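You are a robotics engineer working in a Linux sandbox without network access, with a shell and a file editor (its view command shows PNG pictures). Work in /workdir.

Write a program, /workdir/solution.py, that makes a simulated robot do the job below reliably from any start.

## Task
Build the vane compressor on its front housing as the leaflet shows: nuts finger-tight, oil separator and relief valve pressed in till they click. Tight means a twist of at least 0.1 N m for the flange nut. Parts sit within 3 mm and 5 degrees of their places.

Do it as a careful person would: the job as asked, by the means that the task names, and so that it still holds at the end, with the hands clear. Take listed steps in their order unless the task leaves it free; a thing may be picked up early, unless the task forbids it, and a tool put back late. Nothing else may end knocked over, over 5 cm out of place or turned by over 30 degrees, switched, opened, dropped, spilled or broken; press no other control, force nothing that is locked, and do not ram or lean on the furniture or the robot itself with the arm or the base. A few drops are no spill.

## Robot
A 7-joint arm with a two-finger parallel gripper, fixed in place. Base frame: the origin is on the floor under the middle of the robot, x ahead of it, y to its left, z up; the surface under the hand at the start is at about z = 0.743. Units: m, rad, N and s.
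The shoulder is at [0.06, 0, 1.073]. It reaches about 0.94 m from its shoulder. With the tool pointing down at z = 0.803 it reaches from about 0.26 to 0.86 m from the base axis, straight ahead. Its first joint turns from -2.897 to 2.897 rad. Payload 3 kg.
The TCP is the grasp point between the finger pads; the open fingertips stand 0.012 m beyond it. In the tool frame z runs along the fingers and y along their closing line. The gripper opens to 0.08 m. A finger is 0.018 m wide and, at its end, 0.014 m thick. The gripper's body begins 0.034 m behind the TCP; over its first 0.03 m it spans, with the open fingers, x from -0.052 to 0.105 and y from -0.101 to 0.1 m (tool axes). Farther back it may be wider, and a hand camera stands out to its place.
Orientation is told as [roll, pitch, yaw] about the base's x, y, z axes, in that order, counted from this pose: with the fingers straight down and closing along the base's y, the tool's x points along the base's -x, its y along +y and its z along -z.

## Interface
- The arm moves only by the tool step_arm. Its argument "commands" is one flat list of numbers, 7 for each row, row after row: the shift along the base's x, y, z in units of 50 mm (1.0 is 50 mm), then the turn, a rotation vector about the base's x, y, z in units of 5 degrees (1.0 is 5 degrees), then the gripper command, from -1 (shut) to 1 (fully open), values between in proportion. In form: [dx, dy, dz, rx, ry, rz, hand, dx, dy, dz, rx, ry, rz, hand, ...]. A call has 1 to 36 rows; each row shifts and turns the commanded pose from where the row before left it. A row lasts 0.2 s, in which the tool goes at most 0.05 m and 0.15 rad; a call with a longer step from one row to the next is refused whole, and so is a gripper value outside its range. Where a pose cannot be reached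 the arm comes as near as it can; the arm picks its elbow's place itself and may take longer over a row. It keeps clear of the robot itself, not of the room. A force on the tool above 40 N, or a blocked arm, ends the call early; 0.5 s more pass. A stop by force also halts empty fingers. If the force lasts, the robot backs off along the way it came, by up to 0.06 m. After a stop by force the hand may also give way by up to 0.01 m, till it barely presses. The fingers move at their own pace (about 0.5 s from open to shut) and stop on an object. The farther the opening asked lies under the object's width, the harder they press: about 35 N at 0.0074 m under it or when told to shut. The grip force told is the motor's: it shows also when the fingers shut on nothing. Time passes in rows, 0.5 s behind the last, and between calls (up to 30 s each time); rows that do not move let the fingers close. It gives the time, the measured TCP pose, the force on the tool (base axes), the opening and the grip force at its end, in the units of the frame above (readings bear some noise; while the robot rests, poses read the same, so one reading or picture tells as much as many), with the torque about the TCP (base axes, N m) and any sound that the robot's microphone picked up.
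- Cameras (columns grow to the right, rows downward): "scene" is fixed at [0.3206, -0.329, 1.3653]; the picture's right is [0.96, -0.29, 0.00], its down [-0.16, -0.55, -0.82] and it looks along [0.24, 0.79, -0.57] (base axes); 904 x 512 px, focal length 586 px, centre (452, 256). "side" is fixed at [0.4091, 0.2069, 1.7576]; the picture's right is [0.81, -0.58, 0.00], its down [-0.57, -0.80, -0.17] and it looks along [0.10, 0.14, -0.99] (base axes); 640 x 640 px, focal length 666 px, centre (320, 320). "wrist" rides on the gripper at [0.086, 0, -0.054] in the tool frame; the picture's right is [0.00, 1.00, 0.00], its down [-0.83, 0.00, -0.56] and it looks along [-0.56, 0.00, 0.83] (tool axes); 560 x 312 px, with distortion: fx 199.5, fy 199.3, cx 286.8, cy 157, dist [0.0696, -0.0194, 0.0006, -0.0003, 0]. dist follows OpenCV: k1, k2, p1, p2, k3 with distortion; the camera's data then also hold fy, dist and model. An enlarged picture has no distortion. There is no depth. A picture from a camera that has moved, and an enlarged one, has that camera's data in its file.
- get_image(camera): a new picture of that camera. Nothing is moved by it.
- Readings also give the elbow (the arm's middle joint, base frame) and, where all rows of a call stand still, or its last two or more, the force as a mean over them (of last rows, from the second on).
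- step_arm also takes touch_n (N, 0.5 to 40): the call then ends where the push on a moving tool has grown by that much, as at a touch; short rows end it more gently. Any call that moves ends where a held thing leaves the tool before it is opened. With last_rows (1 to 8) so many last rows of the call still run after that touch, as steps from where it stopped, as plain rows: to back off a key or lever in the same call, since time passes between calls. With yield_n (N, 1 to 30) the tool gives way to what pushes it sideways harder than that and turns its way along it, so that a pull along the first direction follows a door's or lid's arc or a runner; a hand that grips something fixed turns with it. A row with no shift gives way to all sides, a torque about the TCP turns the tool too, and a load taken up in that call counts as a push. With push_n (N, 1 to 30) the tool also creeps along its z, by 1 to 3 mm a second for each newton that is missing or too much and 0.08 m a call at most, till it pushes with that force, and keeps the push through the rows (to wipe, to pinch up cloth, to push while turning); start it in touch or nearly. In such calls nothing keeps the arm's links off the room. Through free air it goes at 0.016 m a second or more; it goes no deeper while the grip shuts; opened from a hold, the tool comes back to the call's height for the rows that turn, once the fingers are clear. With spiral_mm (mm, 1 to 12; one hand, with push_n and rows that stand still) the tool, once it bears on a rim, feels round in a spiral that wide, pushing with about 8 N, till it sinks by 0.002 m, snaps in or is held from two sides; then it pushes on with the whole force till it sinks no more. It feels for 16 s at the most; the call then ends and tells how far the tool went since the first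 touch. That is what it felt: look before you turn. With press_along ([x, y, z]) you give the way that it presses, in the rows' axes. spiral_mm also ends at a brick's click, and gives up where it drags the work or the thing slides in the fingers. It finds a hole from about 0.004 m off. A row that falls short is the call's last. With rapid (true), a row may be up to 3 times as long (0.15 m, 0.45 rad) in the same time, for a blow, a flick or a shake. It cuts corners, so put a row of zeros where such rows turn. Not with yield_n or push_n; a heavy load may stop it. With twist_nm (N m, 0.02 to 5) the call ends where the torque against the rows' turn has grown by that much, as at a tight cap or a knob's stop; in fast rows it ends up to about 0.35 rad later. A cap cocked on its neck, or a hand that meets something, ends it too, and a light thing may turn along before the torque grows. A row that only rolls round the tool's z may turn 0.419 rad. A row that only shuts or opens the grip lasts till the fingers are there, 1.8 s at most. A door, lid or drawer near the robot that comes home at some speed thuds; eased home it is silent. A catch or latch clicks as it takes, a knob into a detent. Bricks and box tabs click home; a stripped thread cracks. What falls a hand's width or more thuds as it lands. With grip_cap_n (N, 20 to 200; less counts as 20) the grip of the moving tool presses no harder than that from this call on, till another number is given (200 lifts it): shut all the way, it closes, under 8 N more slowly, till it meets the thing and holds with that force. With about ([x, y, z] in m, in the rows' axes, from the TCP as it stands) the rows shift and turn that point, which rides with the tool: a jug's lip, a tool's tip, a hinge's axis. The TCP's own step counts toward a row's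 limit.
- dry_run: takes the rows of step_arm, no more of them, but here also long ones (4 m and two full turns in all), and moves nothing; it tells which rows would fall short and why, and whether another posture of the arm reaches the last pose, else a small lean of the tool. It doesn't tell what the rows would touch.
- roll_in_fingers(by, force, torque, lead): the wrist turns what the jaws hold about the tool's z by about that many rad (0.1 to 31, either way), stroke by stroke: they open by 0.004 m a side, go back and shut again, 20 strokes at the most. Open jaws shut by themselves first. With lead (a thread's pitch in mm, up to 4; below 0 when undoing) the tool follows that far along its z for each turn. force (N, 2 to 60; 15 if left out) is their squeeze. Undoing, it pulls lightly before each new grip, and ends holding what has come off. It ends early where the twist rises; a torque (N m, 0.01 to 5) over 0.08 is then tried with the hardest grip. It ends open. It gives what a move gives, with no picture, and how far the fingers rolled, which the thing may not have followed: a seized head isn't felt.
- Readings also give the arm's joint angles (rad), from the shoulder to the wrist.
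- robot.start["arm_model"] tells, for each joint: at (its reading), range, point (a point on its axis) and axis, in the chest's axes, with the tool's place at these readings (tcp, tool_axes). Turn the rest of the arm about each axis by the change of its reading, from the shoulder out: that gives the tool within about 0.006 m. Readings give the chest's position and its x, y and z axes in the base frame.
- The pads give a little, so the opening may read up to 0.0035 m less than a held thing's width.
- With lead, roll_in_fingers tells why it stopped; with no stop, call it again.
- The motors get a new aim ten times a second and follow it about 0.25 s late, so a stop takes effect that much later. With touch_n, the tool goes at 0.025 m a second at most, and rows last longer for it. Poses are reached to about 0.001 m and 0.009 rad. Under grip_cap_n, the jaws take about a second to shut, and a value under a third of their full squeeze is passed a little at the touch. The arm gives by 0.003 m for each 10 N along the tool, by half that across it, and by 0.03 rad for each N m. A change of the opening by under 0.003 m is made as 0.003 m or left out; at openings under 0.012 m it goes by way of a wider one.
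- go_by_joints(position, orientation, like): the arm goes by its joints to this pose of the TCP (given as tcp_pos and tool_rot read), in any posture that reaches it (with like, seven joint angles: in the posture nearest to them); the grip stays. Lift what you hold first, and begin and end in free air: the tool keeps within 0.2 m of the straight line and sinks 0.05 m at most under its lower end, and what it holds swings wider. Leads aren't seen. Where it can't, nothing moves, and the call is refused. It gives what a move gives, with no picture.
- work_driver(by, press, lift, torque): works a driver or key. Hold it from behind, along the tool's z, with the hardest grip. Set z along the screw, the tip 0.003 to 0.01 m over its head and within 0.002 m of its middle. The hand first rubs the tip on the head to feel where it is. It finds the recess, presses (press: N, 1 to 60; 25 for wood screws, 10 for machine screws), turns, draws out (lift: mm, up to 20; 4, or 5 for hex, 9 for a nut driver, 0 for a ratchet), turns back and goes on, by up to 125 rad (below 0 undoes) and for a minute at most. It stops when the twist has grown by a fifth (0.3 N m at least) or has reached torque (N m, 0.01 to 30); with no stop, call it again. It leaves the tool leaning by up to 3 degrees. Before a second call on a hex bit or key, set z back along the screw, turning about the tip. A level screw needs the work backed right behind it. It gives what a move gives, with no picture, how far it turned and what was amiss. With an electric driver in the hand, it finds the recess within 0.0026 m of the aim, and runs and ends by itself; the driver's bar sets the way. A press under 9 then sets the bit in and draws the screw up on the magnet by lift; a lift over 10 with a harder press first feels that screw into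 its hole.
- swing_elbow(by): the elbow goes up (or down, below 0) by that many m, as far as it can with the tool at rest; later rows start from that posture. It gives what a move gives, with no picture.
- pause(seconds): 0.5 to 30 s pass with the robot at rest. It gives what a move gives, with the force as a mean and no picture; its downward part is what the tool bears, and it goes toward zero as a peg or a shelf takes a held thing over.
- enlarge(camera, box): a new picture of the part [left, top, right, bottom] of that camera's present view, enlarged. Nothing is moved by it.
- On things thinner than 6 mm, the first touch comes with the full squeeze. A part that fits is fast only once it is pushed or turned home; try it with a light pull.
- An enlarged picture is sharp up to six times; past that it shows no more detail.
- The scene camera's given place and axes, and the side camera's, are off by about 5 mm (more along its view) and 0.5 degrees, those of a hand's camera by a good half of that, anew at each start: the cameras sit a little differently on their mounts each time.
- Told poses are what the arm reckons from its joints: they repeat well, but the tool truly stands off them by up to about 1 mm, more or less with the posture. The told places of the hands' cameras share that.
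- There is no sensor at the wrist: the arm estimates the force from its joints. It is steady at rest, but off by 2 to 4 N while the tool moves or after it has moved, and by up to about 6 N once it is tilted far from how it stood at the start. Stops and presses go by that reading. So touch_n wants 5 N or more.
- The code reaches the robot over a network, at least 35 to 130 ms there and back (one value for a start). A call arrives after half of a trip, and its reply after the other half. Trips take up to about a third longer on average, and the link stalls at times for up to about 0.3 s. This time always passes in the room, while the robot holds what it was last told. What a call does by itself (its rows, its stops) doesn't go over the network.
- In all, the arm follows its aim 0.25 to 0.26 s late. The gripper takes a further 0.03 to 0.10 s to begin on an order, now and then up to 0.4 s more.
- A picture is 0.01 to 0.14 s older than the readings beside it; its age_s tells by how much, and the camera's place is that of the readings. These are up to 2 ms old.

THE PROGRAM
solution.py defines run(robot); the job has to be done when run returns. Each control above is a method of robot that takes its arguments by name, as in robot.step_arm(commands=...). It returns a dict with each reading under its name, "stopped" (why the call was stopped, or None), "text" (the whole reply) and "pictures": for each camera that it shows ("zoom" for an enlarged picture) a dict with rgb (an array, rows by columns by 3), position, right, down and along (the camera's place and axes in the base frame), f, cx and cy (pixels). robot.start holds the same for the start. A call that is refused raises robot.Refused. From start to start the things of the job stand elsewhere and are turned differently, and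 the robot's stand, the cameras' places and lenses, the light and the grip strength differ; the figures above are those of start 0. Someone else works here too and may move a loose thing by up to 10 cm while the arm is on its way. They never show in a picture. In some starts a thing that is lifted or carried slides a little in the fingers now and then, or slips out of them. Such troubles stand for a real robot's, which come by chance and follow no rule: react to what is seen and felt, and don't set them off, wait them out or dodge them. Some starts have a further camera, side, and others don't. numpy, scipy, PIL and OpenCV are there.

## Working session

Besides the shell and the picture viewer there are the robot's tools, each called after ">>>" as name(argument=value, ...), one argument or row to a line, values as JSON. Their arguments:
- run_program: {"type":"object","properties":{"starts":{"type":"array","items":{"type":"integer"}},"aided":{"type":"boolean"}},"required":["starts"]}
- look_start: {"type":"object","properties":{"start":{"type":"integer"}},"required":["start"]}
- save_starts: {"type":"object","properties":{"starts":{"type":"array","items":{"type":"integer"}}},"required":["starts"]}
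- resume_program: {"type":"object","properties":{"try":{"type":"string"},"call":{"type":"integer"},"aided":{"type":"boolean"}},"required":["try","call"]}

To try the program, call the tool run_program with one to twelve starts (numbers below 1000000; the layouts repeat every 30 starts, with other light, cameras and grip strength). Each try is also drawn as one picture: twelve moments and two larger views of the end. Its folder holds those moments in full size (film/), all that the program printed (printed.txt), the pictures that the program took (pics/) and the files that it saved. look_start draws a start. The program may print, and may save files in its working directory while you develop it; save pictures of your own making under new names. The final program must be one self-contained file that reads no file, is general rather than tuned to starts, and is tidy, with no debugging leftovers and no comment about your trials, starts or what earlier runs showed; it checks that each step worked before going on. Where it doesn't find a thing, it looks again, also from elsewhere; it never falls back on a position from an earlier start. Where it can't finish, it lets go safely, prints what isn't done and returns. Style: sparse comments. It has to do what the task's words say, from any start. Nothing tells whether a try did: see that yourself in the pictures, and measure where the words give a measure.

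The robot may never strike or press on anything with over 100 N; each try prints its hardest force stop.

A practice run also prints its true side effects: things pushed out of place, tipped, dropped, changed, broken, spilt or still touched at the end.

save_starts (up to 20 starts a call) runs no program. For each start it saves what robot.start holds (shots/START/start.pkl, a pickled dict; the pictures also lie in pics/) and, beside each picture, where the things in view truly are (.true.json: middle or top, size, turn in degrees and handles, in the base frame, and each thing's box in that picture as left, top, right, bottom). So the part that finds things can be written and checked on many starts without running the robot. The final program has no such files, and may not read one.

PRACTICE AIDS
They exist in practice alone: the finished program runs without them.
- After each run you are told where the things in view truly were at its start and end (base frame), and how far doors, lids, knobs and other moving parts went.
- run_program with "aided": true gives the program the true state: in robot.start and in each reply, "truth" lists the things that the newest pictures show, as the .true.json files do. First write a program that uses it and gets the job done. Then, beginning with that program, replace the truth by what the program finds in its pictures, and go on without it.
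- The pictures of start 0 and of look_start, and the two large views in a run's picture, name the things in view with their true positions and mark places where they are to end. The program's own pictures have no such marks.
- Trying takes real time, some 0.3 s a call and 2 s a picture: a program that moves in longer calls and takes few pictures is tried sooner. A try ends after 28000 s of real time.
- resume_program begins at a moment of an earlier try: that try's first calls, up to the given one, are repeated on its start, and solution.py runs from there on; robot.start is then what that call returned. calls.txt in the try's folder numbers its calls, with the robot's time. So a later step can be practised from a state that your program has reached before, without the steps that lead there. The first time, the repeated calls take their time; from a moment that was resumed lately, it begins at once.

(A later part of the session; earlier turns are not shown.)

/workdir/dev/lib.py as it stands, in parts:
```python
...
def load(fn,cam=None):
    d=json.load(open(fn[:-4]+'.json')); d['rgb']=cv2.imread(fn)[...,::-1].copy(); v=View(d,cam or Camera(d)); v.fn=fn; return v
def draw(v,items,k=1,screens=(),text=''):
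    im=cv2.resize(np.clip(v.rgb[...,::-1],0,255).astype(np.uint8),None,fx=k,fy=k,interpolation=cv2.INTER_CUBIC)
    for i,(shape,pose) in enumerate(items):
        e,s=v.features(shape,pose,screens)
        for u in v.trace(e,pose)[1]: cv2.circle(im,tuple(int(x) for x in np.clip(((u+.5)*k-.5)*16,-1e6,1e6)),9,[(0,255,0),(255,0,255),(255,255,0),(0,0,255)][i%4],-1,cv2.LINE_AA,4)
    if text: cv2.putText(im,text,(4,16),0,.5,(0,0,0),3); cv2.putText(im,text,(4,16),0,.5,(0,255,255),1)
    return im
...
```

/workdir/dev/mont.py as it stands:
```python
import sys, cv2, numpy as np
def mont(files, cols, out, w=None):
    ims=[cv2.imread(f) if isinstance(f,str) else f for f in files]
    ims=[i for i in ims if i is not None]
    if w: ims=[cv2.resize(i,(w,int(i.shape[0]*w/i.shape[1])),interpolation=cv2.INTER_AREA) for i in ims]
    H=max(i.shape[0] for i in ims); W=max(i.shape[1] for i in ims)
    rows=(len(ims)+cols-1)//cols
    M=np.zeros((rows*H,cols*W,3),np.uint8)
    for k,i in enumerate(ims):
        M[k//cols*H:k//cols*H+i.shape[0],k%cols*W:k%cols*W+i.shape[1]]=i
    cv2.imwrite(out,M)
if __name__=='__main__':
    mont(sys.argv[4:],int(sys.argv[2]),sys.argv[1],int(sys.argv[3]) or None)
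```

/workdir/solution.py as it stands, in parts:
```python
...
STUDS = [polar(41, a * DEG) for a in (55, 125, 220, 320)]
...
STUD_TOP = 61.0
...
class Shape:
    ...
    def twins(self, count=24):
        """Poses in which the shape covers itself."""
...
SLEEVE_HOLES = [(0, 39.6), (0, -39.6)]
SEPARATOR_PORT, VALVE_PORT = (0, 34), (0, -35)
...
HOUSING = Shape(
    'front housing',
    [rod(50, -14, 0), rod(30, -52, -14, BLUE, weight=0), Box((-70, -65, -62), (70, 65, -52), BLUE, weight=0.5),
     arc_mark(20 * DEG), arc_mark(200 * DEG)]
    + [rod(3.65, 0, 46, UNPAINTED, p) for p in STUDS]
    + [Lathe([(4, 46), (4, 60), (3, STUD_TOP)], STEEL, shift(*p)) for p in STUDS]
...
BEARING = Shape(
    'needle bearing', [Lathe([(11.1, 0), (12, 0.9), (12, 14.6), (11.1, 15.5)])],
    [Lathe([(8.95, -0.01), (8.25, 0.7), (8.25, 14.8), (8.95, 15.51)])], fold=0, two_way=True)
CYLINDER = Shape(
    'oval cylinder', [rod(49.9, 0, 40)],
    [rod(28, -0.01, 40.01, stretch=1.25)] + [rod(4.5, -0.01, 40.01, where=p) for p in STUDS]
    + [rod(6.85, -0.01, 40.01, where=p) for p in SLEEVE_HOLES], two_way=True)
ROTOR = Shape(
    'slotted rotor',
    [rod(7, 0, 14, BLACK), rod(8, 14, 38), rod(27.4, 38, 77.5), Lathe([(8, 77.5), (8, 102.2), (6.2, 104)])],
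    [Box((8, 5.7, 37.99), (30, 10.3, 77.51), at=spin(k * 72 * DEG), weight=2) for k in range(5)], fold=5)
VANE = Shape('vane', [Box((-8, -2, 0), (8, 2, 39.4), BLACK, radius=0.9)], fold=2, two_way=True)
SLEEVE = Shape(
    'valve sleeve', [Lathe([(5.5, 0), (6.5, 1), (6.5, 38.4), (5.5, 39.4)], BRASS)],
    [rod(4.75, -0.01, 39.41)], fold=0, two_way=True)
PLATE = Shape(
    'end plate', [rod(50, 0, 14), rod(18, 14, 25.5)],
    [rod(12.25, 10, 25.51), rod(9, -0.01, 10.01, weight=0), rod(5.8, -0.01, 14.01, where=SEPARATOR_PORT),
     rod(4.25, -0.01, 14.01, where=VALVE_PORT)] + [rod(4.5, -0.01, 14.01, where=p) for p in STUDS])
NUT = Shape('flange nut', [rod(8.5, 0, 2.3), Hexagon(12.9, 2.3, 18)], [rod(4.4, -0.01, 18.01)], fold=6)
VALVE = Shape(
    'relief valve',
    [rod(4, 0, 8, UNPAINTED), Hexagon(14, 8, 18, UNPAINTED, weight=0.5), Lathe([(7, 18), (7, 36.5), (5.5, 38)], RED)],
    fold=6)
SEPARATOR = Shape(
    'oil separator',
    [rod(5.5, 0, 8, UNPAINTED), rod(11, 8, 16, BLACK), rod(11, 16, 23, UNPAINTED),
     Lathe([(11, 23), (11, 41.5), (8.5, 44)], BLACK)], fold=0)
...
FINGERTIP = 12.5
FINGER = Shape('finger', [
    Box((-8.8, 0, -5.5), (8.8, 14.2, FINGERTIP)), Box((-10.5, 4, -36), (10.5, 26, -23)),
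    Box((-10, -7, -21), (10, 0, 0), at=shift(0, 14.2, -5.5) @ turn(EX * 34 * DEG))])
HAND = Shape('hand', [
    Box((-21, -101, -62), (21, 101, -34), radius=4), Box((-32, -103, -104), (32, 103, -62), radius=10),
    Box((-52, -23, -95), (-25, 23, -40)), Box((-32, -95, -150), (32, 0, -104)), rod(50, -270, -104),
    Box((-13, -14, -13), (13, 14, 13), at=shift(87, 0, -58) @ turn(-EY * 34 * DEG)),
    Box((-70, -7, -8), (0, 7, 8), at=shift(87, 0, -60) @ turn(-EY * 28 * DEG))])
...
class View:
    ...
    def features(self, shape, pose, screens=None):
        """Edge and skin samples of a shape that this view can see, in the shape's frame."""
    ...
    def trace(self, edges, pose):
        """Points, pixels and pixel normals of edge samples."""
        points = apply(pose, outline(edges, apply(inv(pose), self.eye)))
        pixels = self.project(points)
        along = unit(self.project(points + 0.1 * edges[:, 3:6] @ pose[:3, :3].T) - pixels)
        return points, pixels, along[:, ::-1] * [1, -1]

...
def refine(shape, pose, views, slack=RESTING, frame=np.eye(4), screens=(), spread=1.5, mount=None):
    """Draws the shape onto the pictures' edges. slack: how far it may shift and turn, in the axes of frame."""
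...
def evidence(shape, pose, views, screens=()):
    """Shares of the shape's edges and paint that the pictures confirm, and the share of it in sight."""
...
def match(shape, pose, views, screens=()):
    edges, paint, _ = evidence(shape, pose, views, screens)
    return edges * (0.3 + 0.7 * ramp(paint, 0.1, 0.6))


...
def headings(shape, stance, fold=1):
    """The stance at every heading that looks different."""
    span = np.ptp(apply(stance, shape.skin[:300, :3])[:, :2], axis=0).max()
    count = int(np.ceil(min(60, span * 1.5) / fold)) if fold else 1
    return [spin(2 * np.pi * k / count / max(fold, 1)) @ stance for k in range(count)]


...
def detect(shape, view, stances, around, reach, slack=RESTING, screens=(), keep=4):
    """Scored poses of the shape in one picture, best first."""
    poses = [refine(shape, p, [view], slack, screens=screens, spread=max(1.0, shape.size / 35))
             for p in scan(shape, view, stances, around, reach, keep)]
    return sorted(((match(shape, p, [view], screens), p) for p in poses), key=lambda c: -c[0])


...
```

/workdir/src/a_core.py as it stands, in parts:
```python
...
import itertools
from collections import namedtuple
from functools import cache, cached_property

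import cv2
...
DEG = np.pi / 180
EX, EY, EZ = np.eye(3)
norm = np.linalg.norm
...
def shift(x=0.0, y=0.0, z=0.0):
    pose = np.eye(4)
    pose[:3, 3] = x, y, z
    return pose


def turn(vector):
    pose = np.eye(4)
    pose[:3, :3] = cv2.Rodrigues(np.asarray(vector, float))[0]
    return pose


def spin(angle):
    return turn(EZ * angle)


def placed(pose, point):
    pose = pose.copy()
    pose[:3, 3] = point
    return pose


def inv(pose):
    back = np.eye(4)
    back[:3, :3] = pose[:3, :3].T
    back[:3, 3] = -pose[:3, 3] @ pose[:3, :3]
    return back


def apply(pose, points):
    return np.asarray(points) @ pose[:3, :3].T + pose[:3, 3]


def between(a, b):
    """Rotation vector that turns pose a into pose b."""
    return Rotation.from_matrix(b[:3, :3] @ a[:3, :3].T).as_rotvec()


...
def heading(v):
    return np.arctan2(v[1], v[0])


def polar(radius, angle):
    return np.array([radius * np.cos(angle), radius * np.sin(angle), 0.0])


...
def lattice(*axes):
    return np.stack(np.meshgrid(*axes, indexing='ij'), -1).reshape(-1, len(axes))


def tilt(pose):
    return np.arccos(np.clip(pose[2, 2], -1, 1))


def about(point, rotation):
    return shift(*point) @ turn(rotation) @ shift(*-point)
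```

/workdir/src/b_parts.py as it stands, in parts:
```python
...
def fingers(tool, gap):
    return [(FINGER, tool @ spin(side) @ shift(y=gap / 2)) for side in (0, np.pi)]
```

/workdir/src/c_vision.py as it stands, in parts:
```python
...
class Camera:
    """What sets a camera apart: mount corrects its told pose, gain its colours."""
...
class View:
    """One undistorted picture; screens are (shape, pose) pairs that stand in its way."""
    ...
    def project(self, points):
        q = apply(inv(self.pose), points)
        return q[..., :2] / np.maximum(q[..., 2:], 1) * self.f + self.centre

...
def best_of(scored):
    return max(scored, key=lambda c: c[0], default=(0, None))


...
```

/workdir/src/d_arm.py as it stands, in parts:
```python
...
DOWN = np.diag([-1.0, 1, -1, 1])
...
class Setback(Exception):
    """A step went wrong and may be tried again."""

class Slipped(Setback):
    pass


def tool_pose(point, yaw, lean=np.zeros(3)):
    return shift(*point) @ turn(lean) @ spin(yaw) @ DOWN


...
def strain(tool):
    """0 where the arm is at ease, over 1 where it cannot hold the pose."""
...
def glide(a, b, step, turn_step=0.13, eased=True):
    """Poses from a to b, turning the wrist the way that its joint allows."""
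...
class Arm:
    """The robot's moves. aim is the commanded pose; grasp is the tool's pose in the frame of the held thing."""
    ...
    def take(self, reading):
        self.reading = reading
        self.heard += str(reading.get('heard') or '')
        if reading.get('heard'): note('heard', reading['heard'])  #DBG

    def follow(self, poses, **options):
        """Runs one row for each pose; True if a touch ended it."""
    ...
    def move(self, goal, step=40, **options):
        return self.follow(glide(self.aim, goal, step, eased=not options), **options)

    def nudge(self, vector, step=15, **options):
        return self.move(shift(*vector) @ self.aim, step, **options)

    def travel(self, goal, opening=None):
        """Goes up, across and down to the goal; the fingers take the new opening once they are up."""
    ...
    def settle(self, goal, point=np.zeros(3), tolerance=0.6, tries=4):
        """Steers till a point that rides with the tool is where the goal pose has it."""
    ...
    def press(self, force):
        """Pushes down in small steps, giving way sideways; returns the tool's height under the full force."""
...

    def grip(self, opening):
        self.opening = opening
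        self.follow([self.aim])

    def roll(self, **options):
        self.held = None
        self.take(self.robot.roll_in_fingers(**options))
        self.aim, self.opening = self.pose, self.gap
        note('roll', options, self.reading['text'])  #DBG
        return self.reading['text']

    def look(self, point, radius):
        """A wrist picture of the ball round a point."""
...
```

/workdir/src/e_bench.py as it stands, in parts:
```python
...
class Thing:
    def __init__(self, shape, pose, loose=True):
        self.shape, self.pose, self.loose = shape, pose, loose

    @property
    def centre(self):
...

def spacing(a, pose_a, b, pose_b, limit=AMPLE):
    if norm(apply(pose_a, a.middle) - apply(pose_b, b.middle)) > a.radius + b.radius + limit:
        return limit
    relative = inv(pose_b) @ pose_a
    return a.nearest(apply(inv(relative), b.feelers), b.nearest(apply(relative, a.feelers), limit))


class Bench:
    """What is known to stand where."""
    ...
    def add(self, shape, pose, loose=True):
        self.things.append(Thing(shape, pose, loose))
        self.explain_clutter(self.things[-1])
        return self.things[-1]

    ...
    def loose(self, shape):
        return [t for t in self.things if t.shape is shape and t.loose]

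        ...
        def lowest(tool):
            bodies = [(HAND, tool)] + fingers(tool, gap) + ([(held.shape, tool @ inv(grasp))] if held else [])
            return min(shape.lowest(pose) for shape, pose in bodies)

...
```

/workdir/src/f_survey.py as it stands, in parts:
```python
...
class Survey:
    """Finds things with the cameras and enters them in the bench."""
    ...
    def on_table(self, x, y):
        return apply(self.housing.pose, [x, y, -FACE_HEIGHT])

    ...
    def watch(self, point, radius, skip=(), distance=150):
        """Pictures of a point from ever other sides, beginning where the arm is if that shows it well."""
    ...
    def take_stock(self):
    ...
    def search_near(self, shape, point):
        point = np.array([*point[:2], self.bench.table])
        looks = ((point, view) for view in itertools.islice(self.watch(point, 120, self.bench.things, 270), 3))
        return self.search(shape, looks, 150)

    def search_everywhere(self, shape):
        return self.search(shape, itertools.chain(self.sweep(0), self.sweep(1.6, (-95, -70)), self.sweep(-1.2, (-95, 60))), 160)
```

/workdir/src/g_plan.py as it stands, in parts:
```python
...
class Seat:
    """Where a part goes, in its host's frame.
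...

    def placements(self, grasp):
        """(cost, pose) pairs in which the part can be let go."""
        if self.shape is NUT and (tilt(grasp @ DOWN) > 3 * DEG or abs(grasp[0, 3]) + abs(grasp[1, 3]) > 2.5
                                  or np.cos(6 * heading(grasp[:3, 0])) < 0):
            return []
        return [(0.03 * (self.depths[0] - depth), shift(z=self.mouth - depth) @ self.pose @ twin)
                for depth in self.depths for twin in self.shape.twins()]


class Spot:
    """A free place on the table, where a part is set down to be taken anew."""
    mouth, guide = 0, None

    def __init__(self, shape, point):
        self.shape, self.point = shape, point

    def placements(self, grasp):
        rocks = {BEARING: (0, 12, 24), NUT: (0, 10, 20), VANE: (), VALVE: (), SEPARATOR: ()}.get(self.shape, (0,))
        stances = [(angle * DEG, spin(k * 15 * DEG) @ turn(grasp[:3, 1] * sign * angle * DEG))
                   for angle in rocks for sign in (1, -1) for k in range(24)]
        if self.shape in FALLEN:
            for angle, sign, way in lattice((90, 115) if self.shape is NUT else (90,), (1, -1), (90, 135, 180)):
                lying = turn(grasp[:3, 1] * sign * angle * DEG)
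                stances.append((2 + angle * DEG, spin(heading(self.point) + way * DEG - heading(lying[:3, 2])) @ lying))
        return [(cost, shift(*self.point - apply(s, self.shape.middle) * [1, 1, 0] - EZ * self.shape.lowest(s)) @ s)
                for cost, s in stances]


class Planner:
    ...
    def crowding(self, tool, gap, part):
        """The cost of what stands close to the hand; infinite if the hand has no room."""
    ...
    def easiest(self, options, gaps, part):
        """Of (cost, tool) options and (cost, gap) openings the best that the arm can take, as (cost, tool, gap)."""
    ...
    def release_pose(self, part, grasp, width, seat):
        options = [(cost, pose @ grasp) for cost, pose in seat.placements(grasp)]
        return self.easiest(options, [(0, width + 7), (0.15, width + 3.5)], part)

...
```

```bash
cd /workdir && cat > src/h_job.py <<'E'


# ---------------------------------------------------------------- job

# Each step: part, host, place in the host's frame, mouth, depths and guide (see Seat).
STEPS = (
    [(BEARING, HOUSING, shift(z=-15.5), 15.5, (3.5, 2.5), HOUSING),
     (CYLINDER, HOUSING, shift(), STUD_TOP, (STUD_TOP, 45), HOUSING),
     (ROTOR, HOUSING, shift(z=-38), 40, (40, 30), CYLINDER)]
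    + [(VANE, ROTOR, spin(k * 72 * DEG) @ shift(17.3, 8, 38), 39.5, (25, 16, 7), ROTOR) for k in range(5)]
    + [(SLEEVE, CYLINDER, shift(*p), 40, (22, 15, 9), CYLINDER) for p in SLEEVE_HOLES]
    + [(PLATE, HOUSING, shift(z=40), 26, (26, 18), CYLINDER),
       (BEARING, PLATE, shift(z=10), 15.5, (3.5, 2.5), PLATE)]
    + [(NUT, HOUSING, shift(*STUDS[k][:2], 54), STUD_TOP - 54, (1,), PLATE) for k in (0, 2, 1, 3)]
    + [(VALVE, PLATE, shift(*VALVE_PORT, 6), 8, (8, 4), PLATE),
       (SEPARATOR, PLATE, shift(*SEPARATOR_PORT, 6), 8, (8, 4), PLATE)])
SNAP_FITS = (VALVE, SEPARATOR)
ATTEMPTS = 14
HOVER = 9
PRESS_FORCE = 31
NUT_TORQUE = 0.25


class Builder:
    def __init__(self, robot):
        self.bench = Bench()
        self.arm = Arm(robot, self.bench)
        self.survey = Survey(self.arm, self.bench)
        self.planner = Planner(self.arm, self.bench)
        self.done = 0
        self.width = 0.0
        self.last_seen = None

    def build(self):
        self.survey.take_stock()
        fitted = {HOUSING: self.survey.housing}
        for shape, host, local, mouth, depths, guide in STEPS:
            note('=====', shape.name, self.done, self.arm.reading['t'])  #DBG
            fitted[shape] = self.install(Seat(shape, fitted[host], local, mouth, depths, fitted[guide]))
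            self.done += 1
            after_step(self)  #DBG

    def install(self, seat):
        arm, part, target = self.arm, None, seat
        for _ in range(ATTEMPTS):
            try:
                if not part:
                    target = target if arm.held else self.fetch(seat)
                    part = self.deliver(target, seat)
                if part:
                    self.finish(part, seat)
                    return part
            except Slipped as trouble:
                print(trouble)
                lost, part = arm.held or part, None
                where = apply(arm.load_pose, lost.shape.middle) if arm.held else lost.centre
                if arm.held and norm((where - seat.pose[:3, 3])[:2]) < 6:
                    part, lost.pose = lost, seat.pose
                else:
                    self.miss(lost, where)
                arm.held = None
            except Setback as trouble:
                print(trouble)
        raise Unfinished(f'the {seat.shape.name} could not be fitted')

    def miss(self, part, where):
        self.bench.things.remove(part)
        self.last_seen = where

    def rests(self, part):
        """Places where a part can be set down to be taken anew."""
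        tray, others = self.survey.tray, [t for t in self.bench.things if t is not part]
        if part.shape is VANE:
            for place in RACKED[VANE]:
                if all(norm((t.centre - apply(tray.pose, place))[:2]) > 10 for t in others):
                    yield Seat(VANE, tray, shift(*place), TRAY_TOP - place[2], (11, 7))
        spots = [self.survey.on_table(x, y) for x, y in lattice(np.arange(-250, 301, 25), np.arange(-270, -89, 20))]
        obstacles = cKDTree(np.vstack([self.bench.clutter] + [apply(t.pose, t.shape.feelers) for t in others])[:, :2])

        def drawback(spot):
            crowded = max(110 - obstacles.query(spot[:2])[0], 0)
            return 0.1 * crowded ** 2 + 2 * abs(norm(spot[:2]) - 520) + 0.3 * norm(spot - part.centre)

        yield Spot(part.shape, min(spots, key=drawback))

    def fetch(self, seat):
        """Takes up a part for the seat; returns the place to which this grasp can bring it."""
        arm, shape = self.arm, seat.shape
        if self.last_seen is not None:
            where, self.last_seen = self.last_seen, None
            self.survey.search_near(shape, where)
        if not self.bench.loose(shape) and not self.survey.search_everywhere(shape):
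            raise Unfinished(f'no {shape.name} is in sight')
        part = min(self.bench.loose(shape), key=lambda p: p.setbacks)
        part.setbacks += 1
        plan = self.planner.plan(part, itertools.chain([seat], self.rests(part)))
        note('plan', round(plan.cost, 2), type(plan.seat).__name__, plan.seat is seat, 'part', desc(inv(self.survey.housing.pose) @ part.pose), 'grasp', desc(plan.grasp.pose @ DOWN), plan.opening, 'lean', round(tilt(plan.tool @ DOWN) / DEG), 'strain', round(strain(plan.tool), 2))  #DBG
        local = inv(part.pose) @ plan.tool
        top = apply(part.pose, shape.feelers)[:, 2].max()
        arm.travel(shift(z=top + 12 - FINGER.lowest(plan.tool)) @ plan.tool, plan.opening)
        self.recheck(part)
        tool = part.pose @ local
        if norm(between(plan.tool, tool)) > 0.25 or self.planner.crowding(tool, plan.opening, part) == np.inf:
            raise Setback(f'the {shape.name} has moved')
        if arm.follow(glide(arm.aim, placed(tool, [*tool[:2, 3], arm.aim[2, 3]]), 10)) or arm.move(tool, 5, touch_n=9):
            if arm.pose[2, 3] > tool[2, 3] + 2:
                raise Setback(f'the fingers met something above the {shape.name}')
        else:
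            arm.settle(tool, tolerance=0.8, tries=2)
        arm.grip(0)
        note('  gripped', round(arm.gap, 1), arm.reading['grasp_force'], arm.force)  #DBG
        if abs(arm.gap + 1 - plan.grasp.width) > 2:
            arm.grip(plan.opening)
            raise Setback(f'the grip on the {shape.name} failed')
        error = inv(tool) @ arm.pose
        arm.grasp = plan.grasp.pose @ shift(error[0, 3], 0, error[2, 3]) @ turn(EY * error[0, 2])
        arm.held, arm.held_gap, self.width = part, arm.gap, plan.grasp.width
        part.setbacks = -1
        arm.nudge(20 * EZ, 8)
        return plan.seat

    def recheck(self, part):
        """Measures a part afresh just before it is taken."""
        shape, screens = part.shape, self.bench.others(part)
        view = self.arm.look(part.centre, shape.radius + 8)
        pose = refine(shape, part.pose, [view], screens=screens)
        stances = headings(shape, placed(part.pose, EZ * part.pose[2, 3]), shape.fold if tilt(part.pose) < 0.05 else 1)
        score, pose = best_of([(match(shape, pose, [view], screens) + 0.02, pose)]
                              + detect(shape, view, stances, part.centre, 10, screens=screens, keep=3))
        pose = nearest_twin(shape, pose, part.pose)
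        note('  recheck', round(score, 2), (pose - part.pose)[:3, 3], round(between(part.pose, pose)[2] / DEG, 1)); show(view, [(shape, pose)], screens, f'recheck {score:.2f}')  #DBG
        if score < 0.4:
            self.miss(part, part.centre)
            raise Setback(f'the {shape.name} is no longer where it was')
        part.pose = pose

    def deliver(self, target, seat):
        """Brings the held part to the target, or else to a rest; returns it if it is now on its seat."""
        arm, part = self.arm, self.arm.held
        for place in itertools.chain([target], self.rests(part)):
            for attempt in range(3):
                goal, opening = self.line_up(place)
                if goal is None:
                    break
                if self.lead_in(place, goal, attempt):
                    self.let_go(place is seat, opening)
                    if isinstance(place, Seat) and place is not seat:
                        part.pose = place.pose
                    elif place is not seat and tilt(goal) > 0.05:
                        self.miss(part, part.centre)
                    return part if place is seat else None
        raise Setback(f'the {part.shape.name} cannot be set down')

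    def line_up(self, place):
        """Holds the part over a place and measures both; returns where to let it go and the opening for that."""
        arm, part = self.arm, self.arm.held
        drift, measured = np.zeros(3), False
        for _ in range(4):
            _, tool, opening = self.planner.release_pose(part, arm.grasp, self.width, place)
            if tool is None:
                break
            goal = tool @ inv(arm.grasp)
            over = shift(z=place.depth(goal) + HOVER) @ tool
            if measured and norm(over[:3, 3] - arm.aim[:3, 3]) < 6 and norm(between(over, arm.aim)) < 0.07:
                return shift(*drift) @ goal, opening
            arm.travel(over)
            view = arm.look(apply(arm.load_pose, part.shape.middle) - 15 * EZ, max(part.shape.radius + 15, 45))
            self.measure_grasp(view)
            measured = True
            if place.guide:
                drift = self.drift(place.guide, view, arm.load_pose, part)
            show(view, [(part.shape, arm.load_pose)] + ([(place.guide.shape, shift(*drift) @ place.guide.pose)] if place.guide else []), self.bench.others(part, place.guide), 'hover')  #DBG
        return None, None

    def measure_grasp(self, view):
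        """Finds how the part sits in the fingers: as it was taken or slid down, else also shifted and turned."""
        arm, shape, pose = self.arm, self.arm.held.shape, self.arm.load_pose
        screens = self.bench.others(arm.held)
        frame = spin(heading(arm.pose[:3, 1]) - np.pi / 2)
        large = shape.size > 60
        sliding = np.array([1e-3, 1, 5, 1e-5, 1e-5, 0.2 if large else 1e-5])
        shifting = sliding + [3, 0, 0, 0, 0, 0]
        free = shifting + [0, 0, 0, 0.1 * large, 0.2, 0]

        def fit(starts, slack, spread):
            fits = [refine(shape, p, [view], slack, frame, screens, spread) for p in starts]
            return best_of((match(shape, p, [view], screens), p) for p in fits)

        score, seen = fit([shift(z=-z) @ pose for z in (0, 3.5, 7)], sliding, 1.5)
        for slack in (sliding, shifting, free): s, p = fit([seen], slack, 1); note('  in hand', round(s, 2), (apply(p, shape.middle) - apply(pose, shape.middle)) @ frame[:3, :3], between(pose, p) @ frame[:3, :3] / DEG)  #DBG
        swings = [0] if score > 0.45 else np.arange(-45, 46, 7.5) * DEG
        other, turned = fit([about(apply(arm.pose, 5 * EZ), frame[:3, 1] * a) @ seen for a in swings], free, 1.5)
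        if large or other > score + 0.06:
            score, seen = other, turned
        if score > 0.3:
            arm.grasp = inv(seen) @ arm.pose

    def drift(self, guide, view, pose, part):
        """How far the guide seems shifted in this view, with the part at this pose in front of it."""
        screens = self.bench.others(guide, part) + [(part.shape, pose)]
        seen = refine(guide.shape, guide.pose, [view], screens=screens, spread=1.5)
        if guide.shape is ROTOR and match(ROTOR, seen, [view], screens) < 0.6:
            fits = [refine(ROTOR, guide.pose @ spin(a * DEG), [view], screens=screens) for a in range(-32, 33, 8)]
            seen = best_of((match(ROTOR, p, [view], screens), p) for p in fits)[1]
        drift = seen[:3, 3] - guide.pose[:3, 3]
        note('  drift', guide.shape.name, np.array(evidence(guide.shape, seen, [view], screens)), drift, round(between(guide.pose, seen)[2] / DEG, 1), 'yaw', round(heading(-self.arm.pose[:3, 0]) / DEG))  #DBG
        if norm(drift) > 3.5 or match(guide.shape, seen, [view], screens) < 0.3:
            return np.zeros(3)
        if guide.shape is ROTOR:
            guide.pose = placed(seen, guide.pose[:3, 3])
        return drift

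    def lead_in(self, place, goal, attempt):
        """Lowers the part by feel; True once it is far enough in to be let go."""
        arm, shape = self.arm, self.arm.held.shape
        depth, tool = place.depth(goal), goal @ arm.grasp
        foot = apply(inv(tool), apply(goal, shape.middle) - EZ * shape.middle[2])
        arm.settle(shift(z=depth + 3) @ tool, foot)
        heights = np.r_[np.arange(depth + 2, depth - 6, -1.2), np.arange(depth - 6, 0, -3)]
        arm.follow([shift(z=h) @ tool for h in (*heights[heights > 0], 0, -0.7)], touch_n=8)
        note('  led in', round(place.depth(arm.load_pose), 1), 'of', round(depth, 1), bool(arm.reading['stopped']), arm.force, (apply(arm.pose, foot) - apply(tool, foot))[:2])  #DBG
        enough = min(depth - 1.3, place.depths[-1] - 1)
        if place.depth(arm.load_pose) < enough and attempt and place.guide:
            arm.feel_in()
            note('  felt in', round(place.depth(arm.load_pose), 1), (apply(arm.pose, foot) - apply(tool, foot)) @ tool[:3, :3])  #DBG
        return place.depth(arm.load_pose) > enough

    def let_go(self, seated, opening):
        arm, part = self.arm, self.arm.held
        arm.heard = ''
        if seated and part.shape in SNAP_FITS:
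            arm.press(PRESS_FORCE)
        part.pose, arm.held = arm.load_pose, None
        if seated and part.shape is NUT:
            self.tighten()
        else:
            arm.grip(opening)
        arm.nudge(30 * EZ, 10)

    def tighten(self):
        for _ in range(4):
            text = self.arm.roll(by=25, lead=0.2, force=20, torque=NUT_TORQUE)
            note(self.arm.pose[2, 3] - self.survey.housing.pose[2, 3] - 54 - FINGERTIP)  #DBG
            if 'tight' in text or 'twist' in text:
                return True
        return False

    def finish(self, part, seat):
        """Sees the part home on its seat, pressing it where it stands proud."""
        fast = part.shape is not BEARING and (part.shape not in SNAP_FITS or 'click' in self.arm.heard)
        for _ in range(3):
            height = self.gauge(part, seat)
            if fast and height < 1.6:
                part.loose = False
                return
            self.press_home(part)
            fast = True
        raise Setback(f'the {part.shape.name} does not go home')

    def gauge(self, part, seat):
        """How far the part stands over its seat."""
        shape, screens = part.shape, self.bench.others(part)
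        top = apply(seat.pose, EZ * shape.high[2])
        for view in itertools.islice(self.survey.watch(top, max(shape.radius, 45), [part]), 3):
            drift = self.drift(seat.guide, view, seat.pose, part)
            home = shift(*drift) @ seat.pose
            starts = [home @ spin(a) for a in np.arange(0, 1.2, 0.2)] if shape.fold > 2 else [home]
            fits = [refine(shape, p, [view], screens=screens, spread=1) for p in starts]
            score, pose = best_of((match(shape, p, [view], screens) * (norm((p - home)[:2, 3]) < 1.6), p) for p in fits)
            note('  gauge', np.array(evidence(shape, pose, [view], screens)), desc(inv(home) @ pose))  #DBG
            rising = np.array([1e-3, 1e-3, 5, 1e-5, 1e-5, 1])
            fits = [refine(shape, shift(z=h) @ placed(pose, home[:3, 3]), [view], rising, screens=screens)
                    for h in np.arange(2.5, seat.mouth + 2, 3)] if score < 0.6 else []
            fits = [refine(shape, p, [view], screens=screens, spread=0.5) for p in fits if p[2, 3] > home[2, 3] + 1.6]
            note('     raised', [(round(float(p[2, 3] - home[2, 3]), 1), round(float(match(shape, p, [view], screens)), 2)) for p in fits])  #DBG
            score, pose = best_of([(score, pose)] + [(match(shape, p, [view], screens) - 0.05, p) for p in fits])
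            show(view, [(shape, pose)], screens, f'gauge {score:.2f} {pose[2, 3] - home[2, 3]:.1f}')  #DBG
            if score > 0.35:
                part.pose = nearest_twin(shape, shift(*-drift) @ pose, seat.pose)
                return pose[2, 3] - home[2, 3]
        raise Slipped(f'the {shape.name} is not on its seat')

    def press_home(self, part):
        arm, shape = self.arm, part.shape
        gap = 16 if shape in (BEARING, PLATE) else 0
        spots = {CYLINDER: [(42, 0), (-42, 0)], VANE: [(3, -4), (-3, 4)]}.get(shape, [(0, 0)])
        tools = [(0, tool_pose(apply(part.pose, [*spot, shape.high[2] + FINGERTIP + 1]), k * 15 * DEG))
                 for spot in spots for k in range(24)]
        tool = self.planner.easiest(tools, [(0, gap)], part)[1]
        if tool is None:
            raise Setback(f'the fingers cannot get at the top of the {shape.name}')
        arm.travel(shift(z=6) @ tool, gap)
        arm.settle(shift(z=2) @ tool, tolerance=0.8, tries=2)
        z = arm.press(PRESS_FORCE if shape is BEARING or shape in SNAP_FITS else 15)
        note('  pressed to', round(z - FINGERTIP - self.survey.housing.pose[2, 3], 1))  #DBG
        arm.nudge(25 * EZ, 10)

    def withdraw(self):
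        """Sets down what the hand still holds and takes the hand clear."""
        arm = self.arm
        if arm.held:
            spot = list(self.rests(arm.held))[-1].point
            with suppress(Setback):
                arm.travel(placed(arm.aim, spot + 150 * EZ))
                arm.nudge(-150 * EZ, 4, touch_n=7)
            arm.held = None
            arm.grip(self.width + 10)
        arm.move(placed(arm.aim, [*arm.aim[:2, 3], max(arm.aim[2, 3], self.bench.table + 240)]), 20)
        arm.travel(tool_pose(polar(420, heading(arm.aim[:3, 3])) + EZ * (self.bench.table + 340), heading(arm.aim[:3, 3])), 80)


def run(robot):
    builder = Builder(robot)
    try:
        builder.build()
    except (Setback, Unfinished, robot.Refused) as trouble:
        print(f'Stopped: {trouble}')
    with suppress(Setback, robot.Refused):
        builder.withdraw()
    left = [step[0].name for step in STEPS[builder.done:]]
    print('Not fitted: ' + ', '.join(left) if left else 'The compressor is built.')
E
python3 - <<'E'
p='/workdir/src/a_core.py'; s=open(p).read()
s=s.replace("from collections import namedtuple\n","from collections import namedtuple\nfrom contextlib import suppress\n"); open(p,'w').write(s)
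p='/workdir/src/d_arm.py'; s=open(p).read()
s=s.replace('''class Slipped(Setback):
    pass
''','''class Slipped(Setback):
    """The part is not where it should be."""


class Unfinished(Exception):
    """The job cannot go on."""
''')
s=s.replace('''    def grip(self, opening):''','''    def feel_in(self):
        self.follow([self.aim] * 2, push_n=8, spiral_mm=3, press_along=[0, 0, -1])
        note('spiral', self.reading['text'])  #DBG
        rest = self.pose
        self.aim = shift(z=-3) @ rest
        self.follow([rest] * 2)

    def grip(self, opening):''')
s=s.replace("        self.held = None\n        self.take(self.robot.roll","        self.take(self.robot.roll")
open(p,'w').write(s)
p='/workdir/src/e_bench.py'; s=open(p).read()
s=s.replace("        self.shape, self.pose, self.loose = shape, pose, loose\n","        self.shape, self.pose, self.loose = shape, pose, loose\n        self.setbacks = 0\n")
s=s.replace('''def spacing(''','''def nearest_twin(shape, pose, like):
    """The pose that looks the same and is turned least from another."""
    pose = min((pose @ twin for twin in shape.twins()), key=lambda p: -np.trace(p[:3, :3].T @ like[:3, :3]))
    return pose if shape.fold else pose @ spin(between(pose, like) @ pose[:3, 2])


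def spacing(''')
open(p,'w').write(s)
p='/workdir/src/g_plan.py'; s=open(p).read()
s=s.replace('''    def placements(self, grasp):
        """(cost''','''    def depth(self, pose):
        return self.mouth + (apply(self.pose, self.shape.middle) - apply(pose, self.shape.middle))[2]

    def placements(self, grasp):
        """(cost''')
s=s.replace("    mouth, guide = 0, None\n","    depths, guide = (-2,), None\n")
s=s.replace('''    def placements(self, grasp):
        rocks''','''    def depth(self, pose):
        return self.point[2] - self.shape.lowest(pose)

    def placements(self, grasp):
        rocks''')
open(p,'w').write(s)
E
cat > dev/debug.py <<'E'


import time as _time, pickle as _pickle, traceback as _tb, os as _os
np.set_printoptions(suppress=True, linewidth=220, precision=2)
_t0 = _time.time(); _shown = [0]; _robot = [None]
def note(*a): print(f'[{_time.time() - _t0:.0f}s #{getattr(_robot[0], "_n", 0)}]', *a, flush=True)
def desc(p): return f"({p[0,3]:.1f},{p[1,3]:.1f},{p[2,3]:.1f}) yaw {heading(p[:,0])/DEG:.1f} tilt {tilt(p)/DEG:.1f}"
def show(v, items, screens=(), text=''):
    im = np.clip(v.rgb[..., ::-1], 0, 255).astype(np.uint8).copy()
    raw = cv2.imencode('.png', np.clip(v.rgb / v.camera.gain + .5, 0, 255).astype(np.uint8))[1]
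    for i, (shape, pose) in enumerate(items):
        e, s = v.features(shape, pose, list(screens) + (items[:i] if text == 'hover' else []))
        for u in v.trace(e, pose)[1]: cv2.circle(im, tuple(int(x) for x in np.clip(u * 16, -1e6, 1e6)), 7, [(0,255,0),(255,0,255),(255,255,0),(0,0,255)][i % 4], -1, cv2.LINE_AA, 4)
    _shown[0] += 1
    label = f'{_shown[0]} {text}'
    cv2.putText(im, label, (4, 18), 0, .6, (0,0,0), 3); cv2.putText(im, label, (4, 18), 0, .6, (0,255,255), 1)
    name = f'v{_shown[0]:03d}_{text.split()[0]}'
    cv2.imwrite(name + '.jpg', im)
    sc = lambda l: [(s.name, p) for s, p in l]
    _pickle.dump(dict(raw=raw, told=v.told, f=v.f, centre=v.centre, mount=v.camera.mount, gain=v.camera.gain, own=sc(v.screens), items=sc(items), screens=sc(screens)), open(name + '.pkl', 'wb'))
    print('        <', name)
def after_step(b):
    if 'truth' not in b.arm.robot.start: return
    H = b.survey.housing.pose
    for t in b.arm.robot.get_image(camera='wrist')['truth']:
        q = apply(inv(H), np.array(t['centre']) * 1e3)
        if np.hypot(*q[:2]) < 60 and t['name'] == STEPS[b.done - 1][0].name: note('  TRUTH', t['name'], q.round(1), round(t['yaw'] - heading(H[:3, 0]) / DEG, 1), t['tilt'], np.array(t['foot_top_z']) * 1e3 - H[2, 3])
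_run = run
def run(robot):
    _robot[0] = robot
    try: _run(robot)
    except Exception: print(_tb.format_exc())
    note('END')
    print('\n' * 2500)
E
cat > dev/build.sh <<'E'
#!/bin/bash
# build.sh [final | extra overlay files]
cd /workdir
if [ "$1" = final ]; then cat src/*.py | grep -v '#DBG$' > solution.py; else cat src/*.py dev/debug.py "$@" > solution.py; fi
python3 -m py_compile solution.py && wc -l solution.py
E
chmod +x dev/build.sh; dev/build.sh
cat > dev/t10.py <<'E'
from lib import *
SH={s.name:s for s in list(globals().values()) if isinstance(s,Shape)}
class FA:
    aim=tool_pose([400,0,1100],0); held=None
    def fails_at(s,t): return False
    def reaches(s,t): return True
def mk(n):
    th,cl,T=pickle.load(open(f'/tmp/bench{n}.pkl','rb'))
    B=Builder.__new__(Builder); b=B.bench=Bench(); b.table=T; b.clutter=cl
    for nm,p,l in th: b.add(SH[nm],p,l)
    B.arm=FA(); B.survey=Survey(B.arm,b); B.survey.housing=b.things[0]; B.survey.tray=b.things[2]; B.planner=Planner(B.arm,b)
    for shape,pl in RACKED.items():
        for q in pl: b.add(shape,B.survey.tray.pose@shift(*q))
    return B
def pl(B,part,seat):
    t=time.time()
    try: plan=B.planner.plan(part,itertools.chain([seat],B.rests(part)))
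    except Setback: return f'{part.shape.name.split()[-1][:3]} FAIL {time.time()-t:.0f}s'
    c,tool,gap=B.planner.release_pose(part,plan.grasp.pose,plan.grasp.width,plan.seat)
    return f"{part.shape.name.split()[-1][:3]}{'' if plan.seat is seat else '*'+type(plan.seat).__name__} c{plan.cost:.1f} p{tilt(plan.grasp.pose@DOWN)/DEG:.0f} l{tilt(plan.tool@DOWN)/DEG:.0f}/{tilt(tool@DOWN)/DEG:.0f} d{plan.seat.depth(tool@inv(plan.grasp.pose)):.0f} {time.time()-t:.0f}s"
if __name__=='__main__':
  for n in map(int,sys.argv[1:]):
    B=mk(n); fitted={HOUSING:B.survey.housing}; out=[]
    for shape,host,local,mouth,depths,guide in STEPS:
        seat=Seat(shape,fitted[host],local,mouth,depths,fitted[guide])
        if not B.bench.loose(shape): continue
        part=B.bench.loose(shape)[0]; out.append(pl(B,part,seat))
        part.pose=seat.pose; part.loose=False; fitted[shape]=part
    print(n,' | '.join(out),flush=True)
E
cd dev; (python3 t10.py 0 1 2 > /tmp/a.txt 2>&1 & python3 t10.py 5 9 11 > /tmp/b.txt 2>&1; wait); cat /tmp/a.txt /tmp/b.txt
```

```text
1741 solution.py
0 bea*Spot c0.2 p0 l0/0 d0 6s | cyl c0.5 p0 l0/0 d61 0s | rot c0.2 p0 l0/0 d40 0s | van c3.8 p10 l10/10 d25 4s | van c2.3 p0 l0/0 d25 3s | van c1.4 p0 l0/0 d25 1s | van c1.4 p0 l0/0 d25 2s | van c1.0 p0 l0/0 d25 1s | sle c1.1 p20 l20/20 d22 11s | sle c1.0 p10 l10/10 d22 11s | pla c0.5 p0 l0/0 d26 1s | bea c0.5 p0 l0/0 d4 1s | nut c0.3 p0 l0/0 d1 0s | nut c0.6 p0 l0/0 d1 0s | nut c0.4 p0 l0/0 d1 0s | nut c0.4 p0 l0/0 d1 0s | val c0.3 p0 l0/0 d8 1s | sep c0.2 p0 l0/0 d8 1s
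1 bea*Spot c0.4 p0 l0/0 d0 5s | cyl c0.6 p0 l0/0 d61 0s | rot c0.1 p0 l0/0 d40 0s | van c1.6 p0 l0/0 d25 2s | van c1.5 p0 l0/0 d25 2s | van c1.3 p0 l0/0 d25 1s | van c1.4 p0 l0/0 d25 2s | van c1.0 p0 l0/0 d25 1s | sle c0.3 p0 l0/0 d22 1s | sle c0.4 p0 l0/0 d22 4s | pla c0.4 p0 l0/0 d26 1s | bea c0.4 p0 l0/0 d4 0s | nut c0.4 p0 l0/0 d1 0s | nut c0.3 p0 l0/0 d1 0s | nut c0.4 p0 l0/0 d1 0s | nut c0.3 p0 l0/0 d1 0s | val c0.2 p0 l0/0 d8 1s | sep c0.2 p0 l0/0 d8 0s
2 bea*Spot c0.6 p10 l10/10 d0 5s | cyl c0.4 p0 l0/0 d61 0s | rot c0.1 p0 l0/0 d40 0s | van c2.2 p0 l0/0 d25 3s | van c1.5 p0 l0/0 d25 2s | van c1.3 p0 l0/0 d25 1s | van c1.4 p0 l0/0 d25 2s | van c1.0 p0 l0/0 d25 1s | sle c1.2 p20 l20/20 d22 20s | sle c0.3 p0 l0/0 d22 1s | pla c0.5 p0 l0/0 d26 0s | bea c2.7 p45 l45/45 d4 1s | nut c0.3 p0 l0/0 d1 0s | nut c0.3 p0 l0/0 d1 0s | nut c1.2 p0 l0/0 d1 0s | nut c0.3 p0 l0/0 d1 0s | val c0.2 p0 l0/0 d8 1s | sep c0.2 p0 l0/0 d8 0s
5 bea FAIL 2s | cyl c0.6 p0 l0/0 d61 0s | rot c0.1 p0 l0/0 d40 0s | van c1.6 p0 l0/0 d25 2s | van c1.5 p0 l0/0 d25 1s | van c2.2 p0 l0/0 d25 3s | van c4.1 p45 l45/45 d7 5s | van c4.1 p30 l30/30 d7 5s | sle c1.1 p20 l20/20 d22 5s | sle c2.2 p20 l20/20 d22 5s | pla c0.5 p0 l0/0 d26 0s | bea c0.4 p0 l0/0 d4 1s | nut c0.4 p0 l0/0 d1 0s | nut*Spot c3.7 p10 l10/10 d0 6s | val c0.2 p0 l0/0 d8 1s | sep c0.2 p0 l0/0 d8 1s
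9 bea FAIL 2s | cyl c0.6 p0 l0/0 d61 0s | rot c0.2 p0 l0/0 d40 0s | van c1.6 p0 l0/0 d25 2s | van c1.5 p0 l0/0 d25 2s | van c1.4 p0 l0/0 d25 1s | van c1.4 p0 l0/0 d25 2s | van c1.1 p0 l0/0 d25 1s | sle c0.6 p0 l0/0 d22 4s | sle c1.6 p20 l20/20 d22 10s | pla*Spot c3.3 p45 l45/45 d0 0s | bea c0.8 p10 l10/10 d4 3s | nut c0.5 p0 l0/0 d1 0s | nut*Spot c0.9 p10 l10/10 d0 1s | nut c0.5 p0 l0/0 d1 0s | nut c0.4 p0 l0/0 d1 0s | val c0.2 p0 l0/0 d8 1s | sep c0.5 p0 l0/0 d8 1s
11 bea*Spot c1.6 p30 l30/30 d0 6s | cyl c0.5 p0 l0/0 d61 0s | rot c0.9 p20 l20/20 d40 2s | van c1.5 p0 l0/0 d25 2s | van c1.5 p0 l0/0 d25 1s | van c1.4 p0 l0/0 d25 1s | van c1.4 p0 l0/0 d25 2s | van c1.0 p0 l0/0 d25 1s | sle c2.1 p45 l45/45 d22 14s | sle c0.3 p0 l0/0 d22 2s | pla c0.4 p0 l0/0 d26 1s | bea c0.4 p0 l0/0 d4 1s | nut c0.5 p0 l0/0 d1 0s | nut c0.3 p0 l0/0 d1 0s | nut c0.3 p0 l0/0 d1 0s | nut c0.3 p0 l0/0 d1 0s | val c0.2 p0 l0/0 d8 1s | sep c0.2 p0 l0/0 d8 0s
```

```bash
cd /workdir/dev && cat > t11.py <<'E'
from lib import *
ims=[]
for n in (0,1,2,3,4,5):
    st=pickle.load(open(f'../shots/{n}/start.pkl','rb')); p=st['pictures']['scene']; v=View(p,Camera(p))
    tool=shift(*np.array(st['tcp_pos'])*1e3)@turn(Rotation.from_euler('xyz',st['tool_rot']).as_rotvec())@DOWN
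    k=3; im=draw(v,[(HAND,tool)]+fingers(tool,80),k); c=(v.project(apply(tool,[10,0,-60]))*k).astype(int)
    im=cv2.copyMakeBorder(im,500,500,500,500,0); ims.append(im[c[1]+500-270:c[1]+500+300,c[0]+500-380:c[0]+500+380])
mont(ims,3,'/tmp/m.png',520)
E
python3 t11.py
```

```text
(no output)
```

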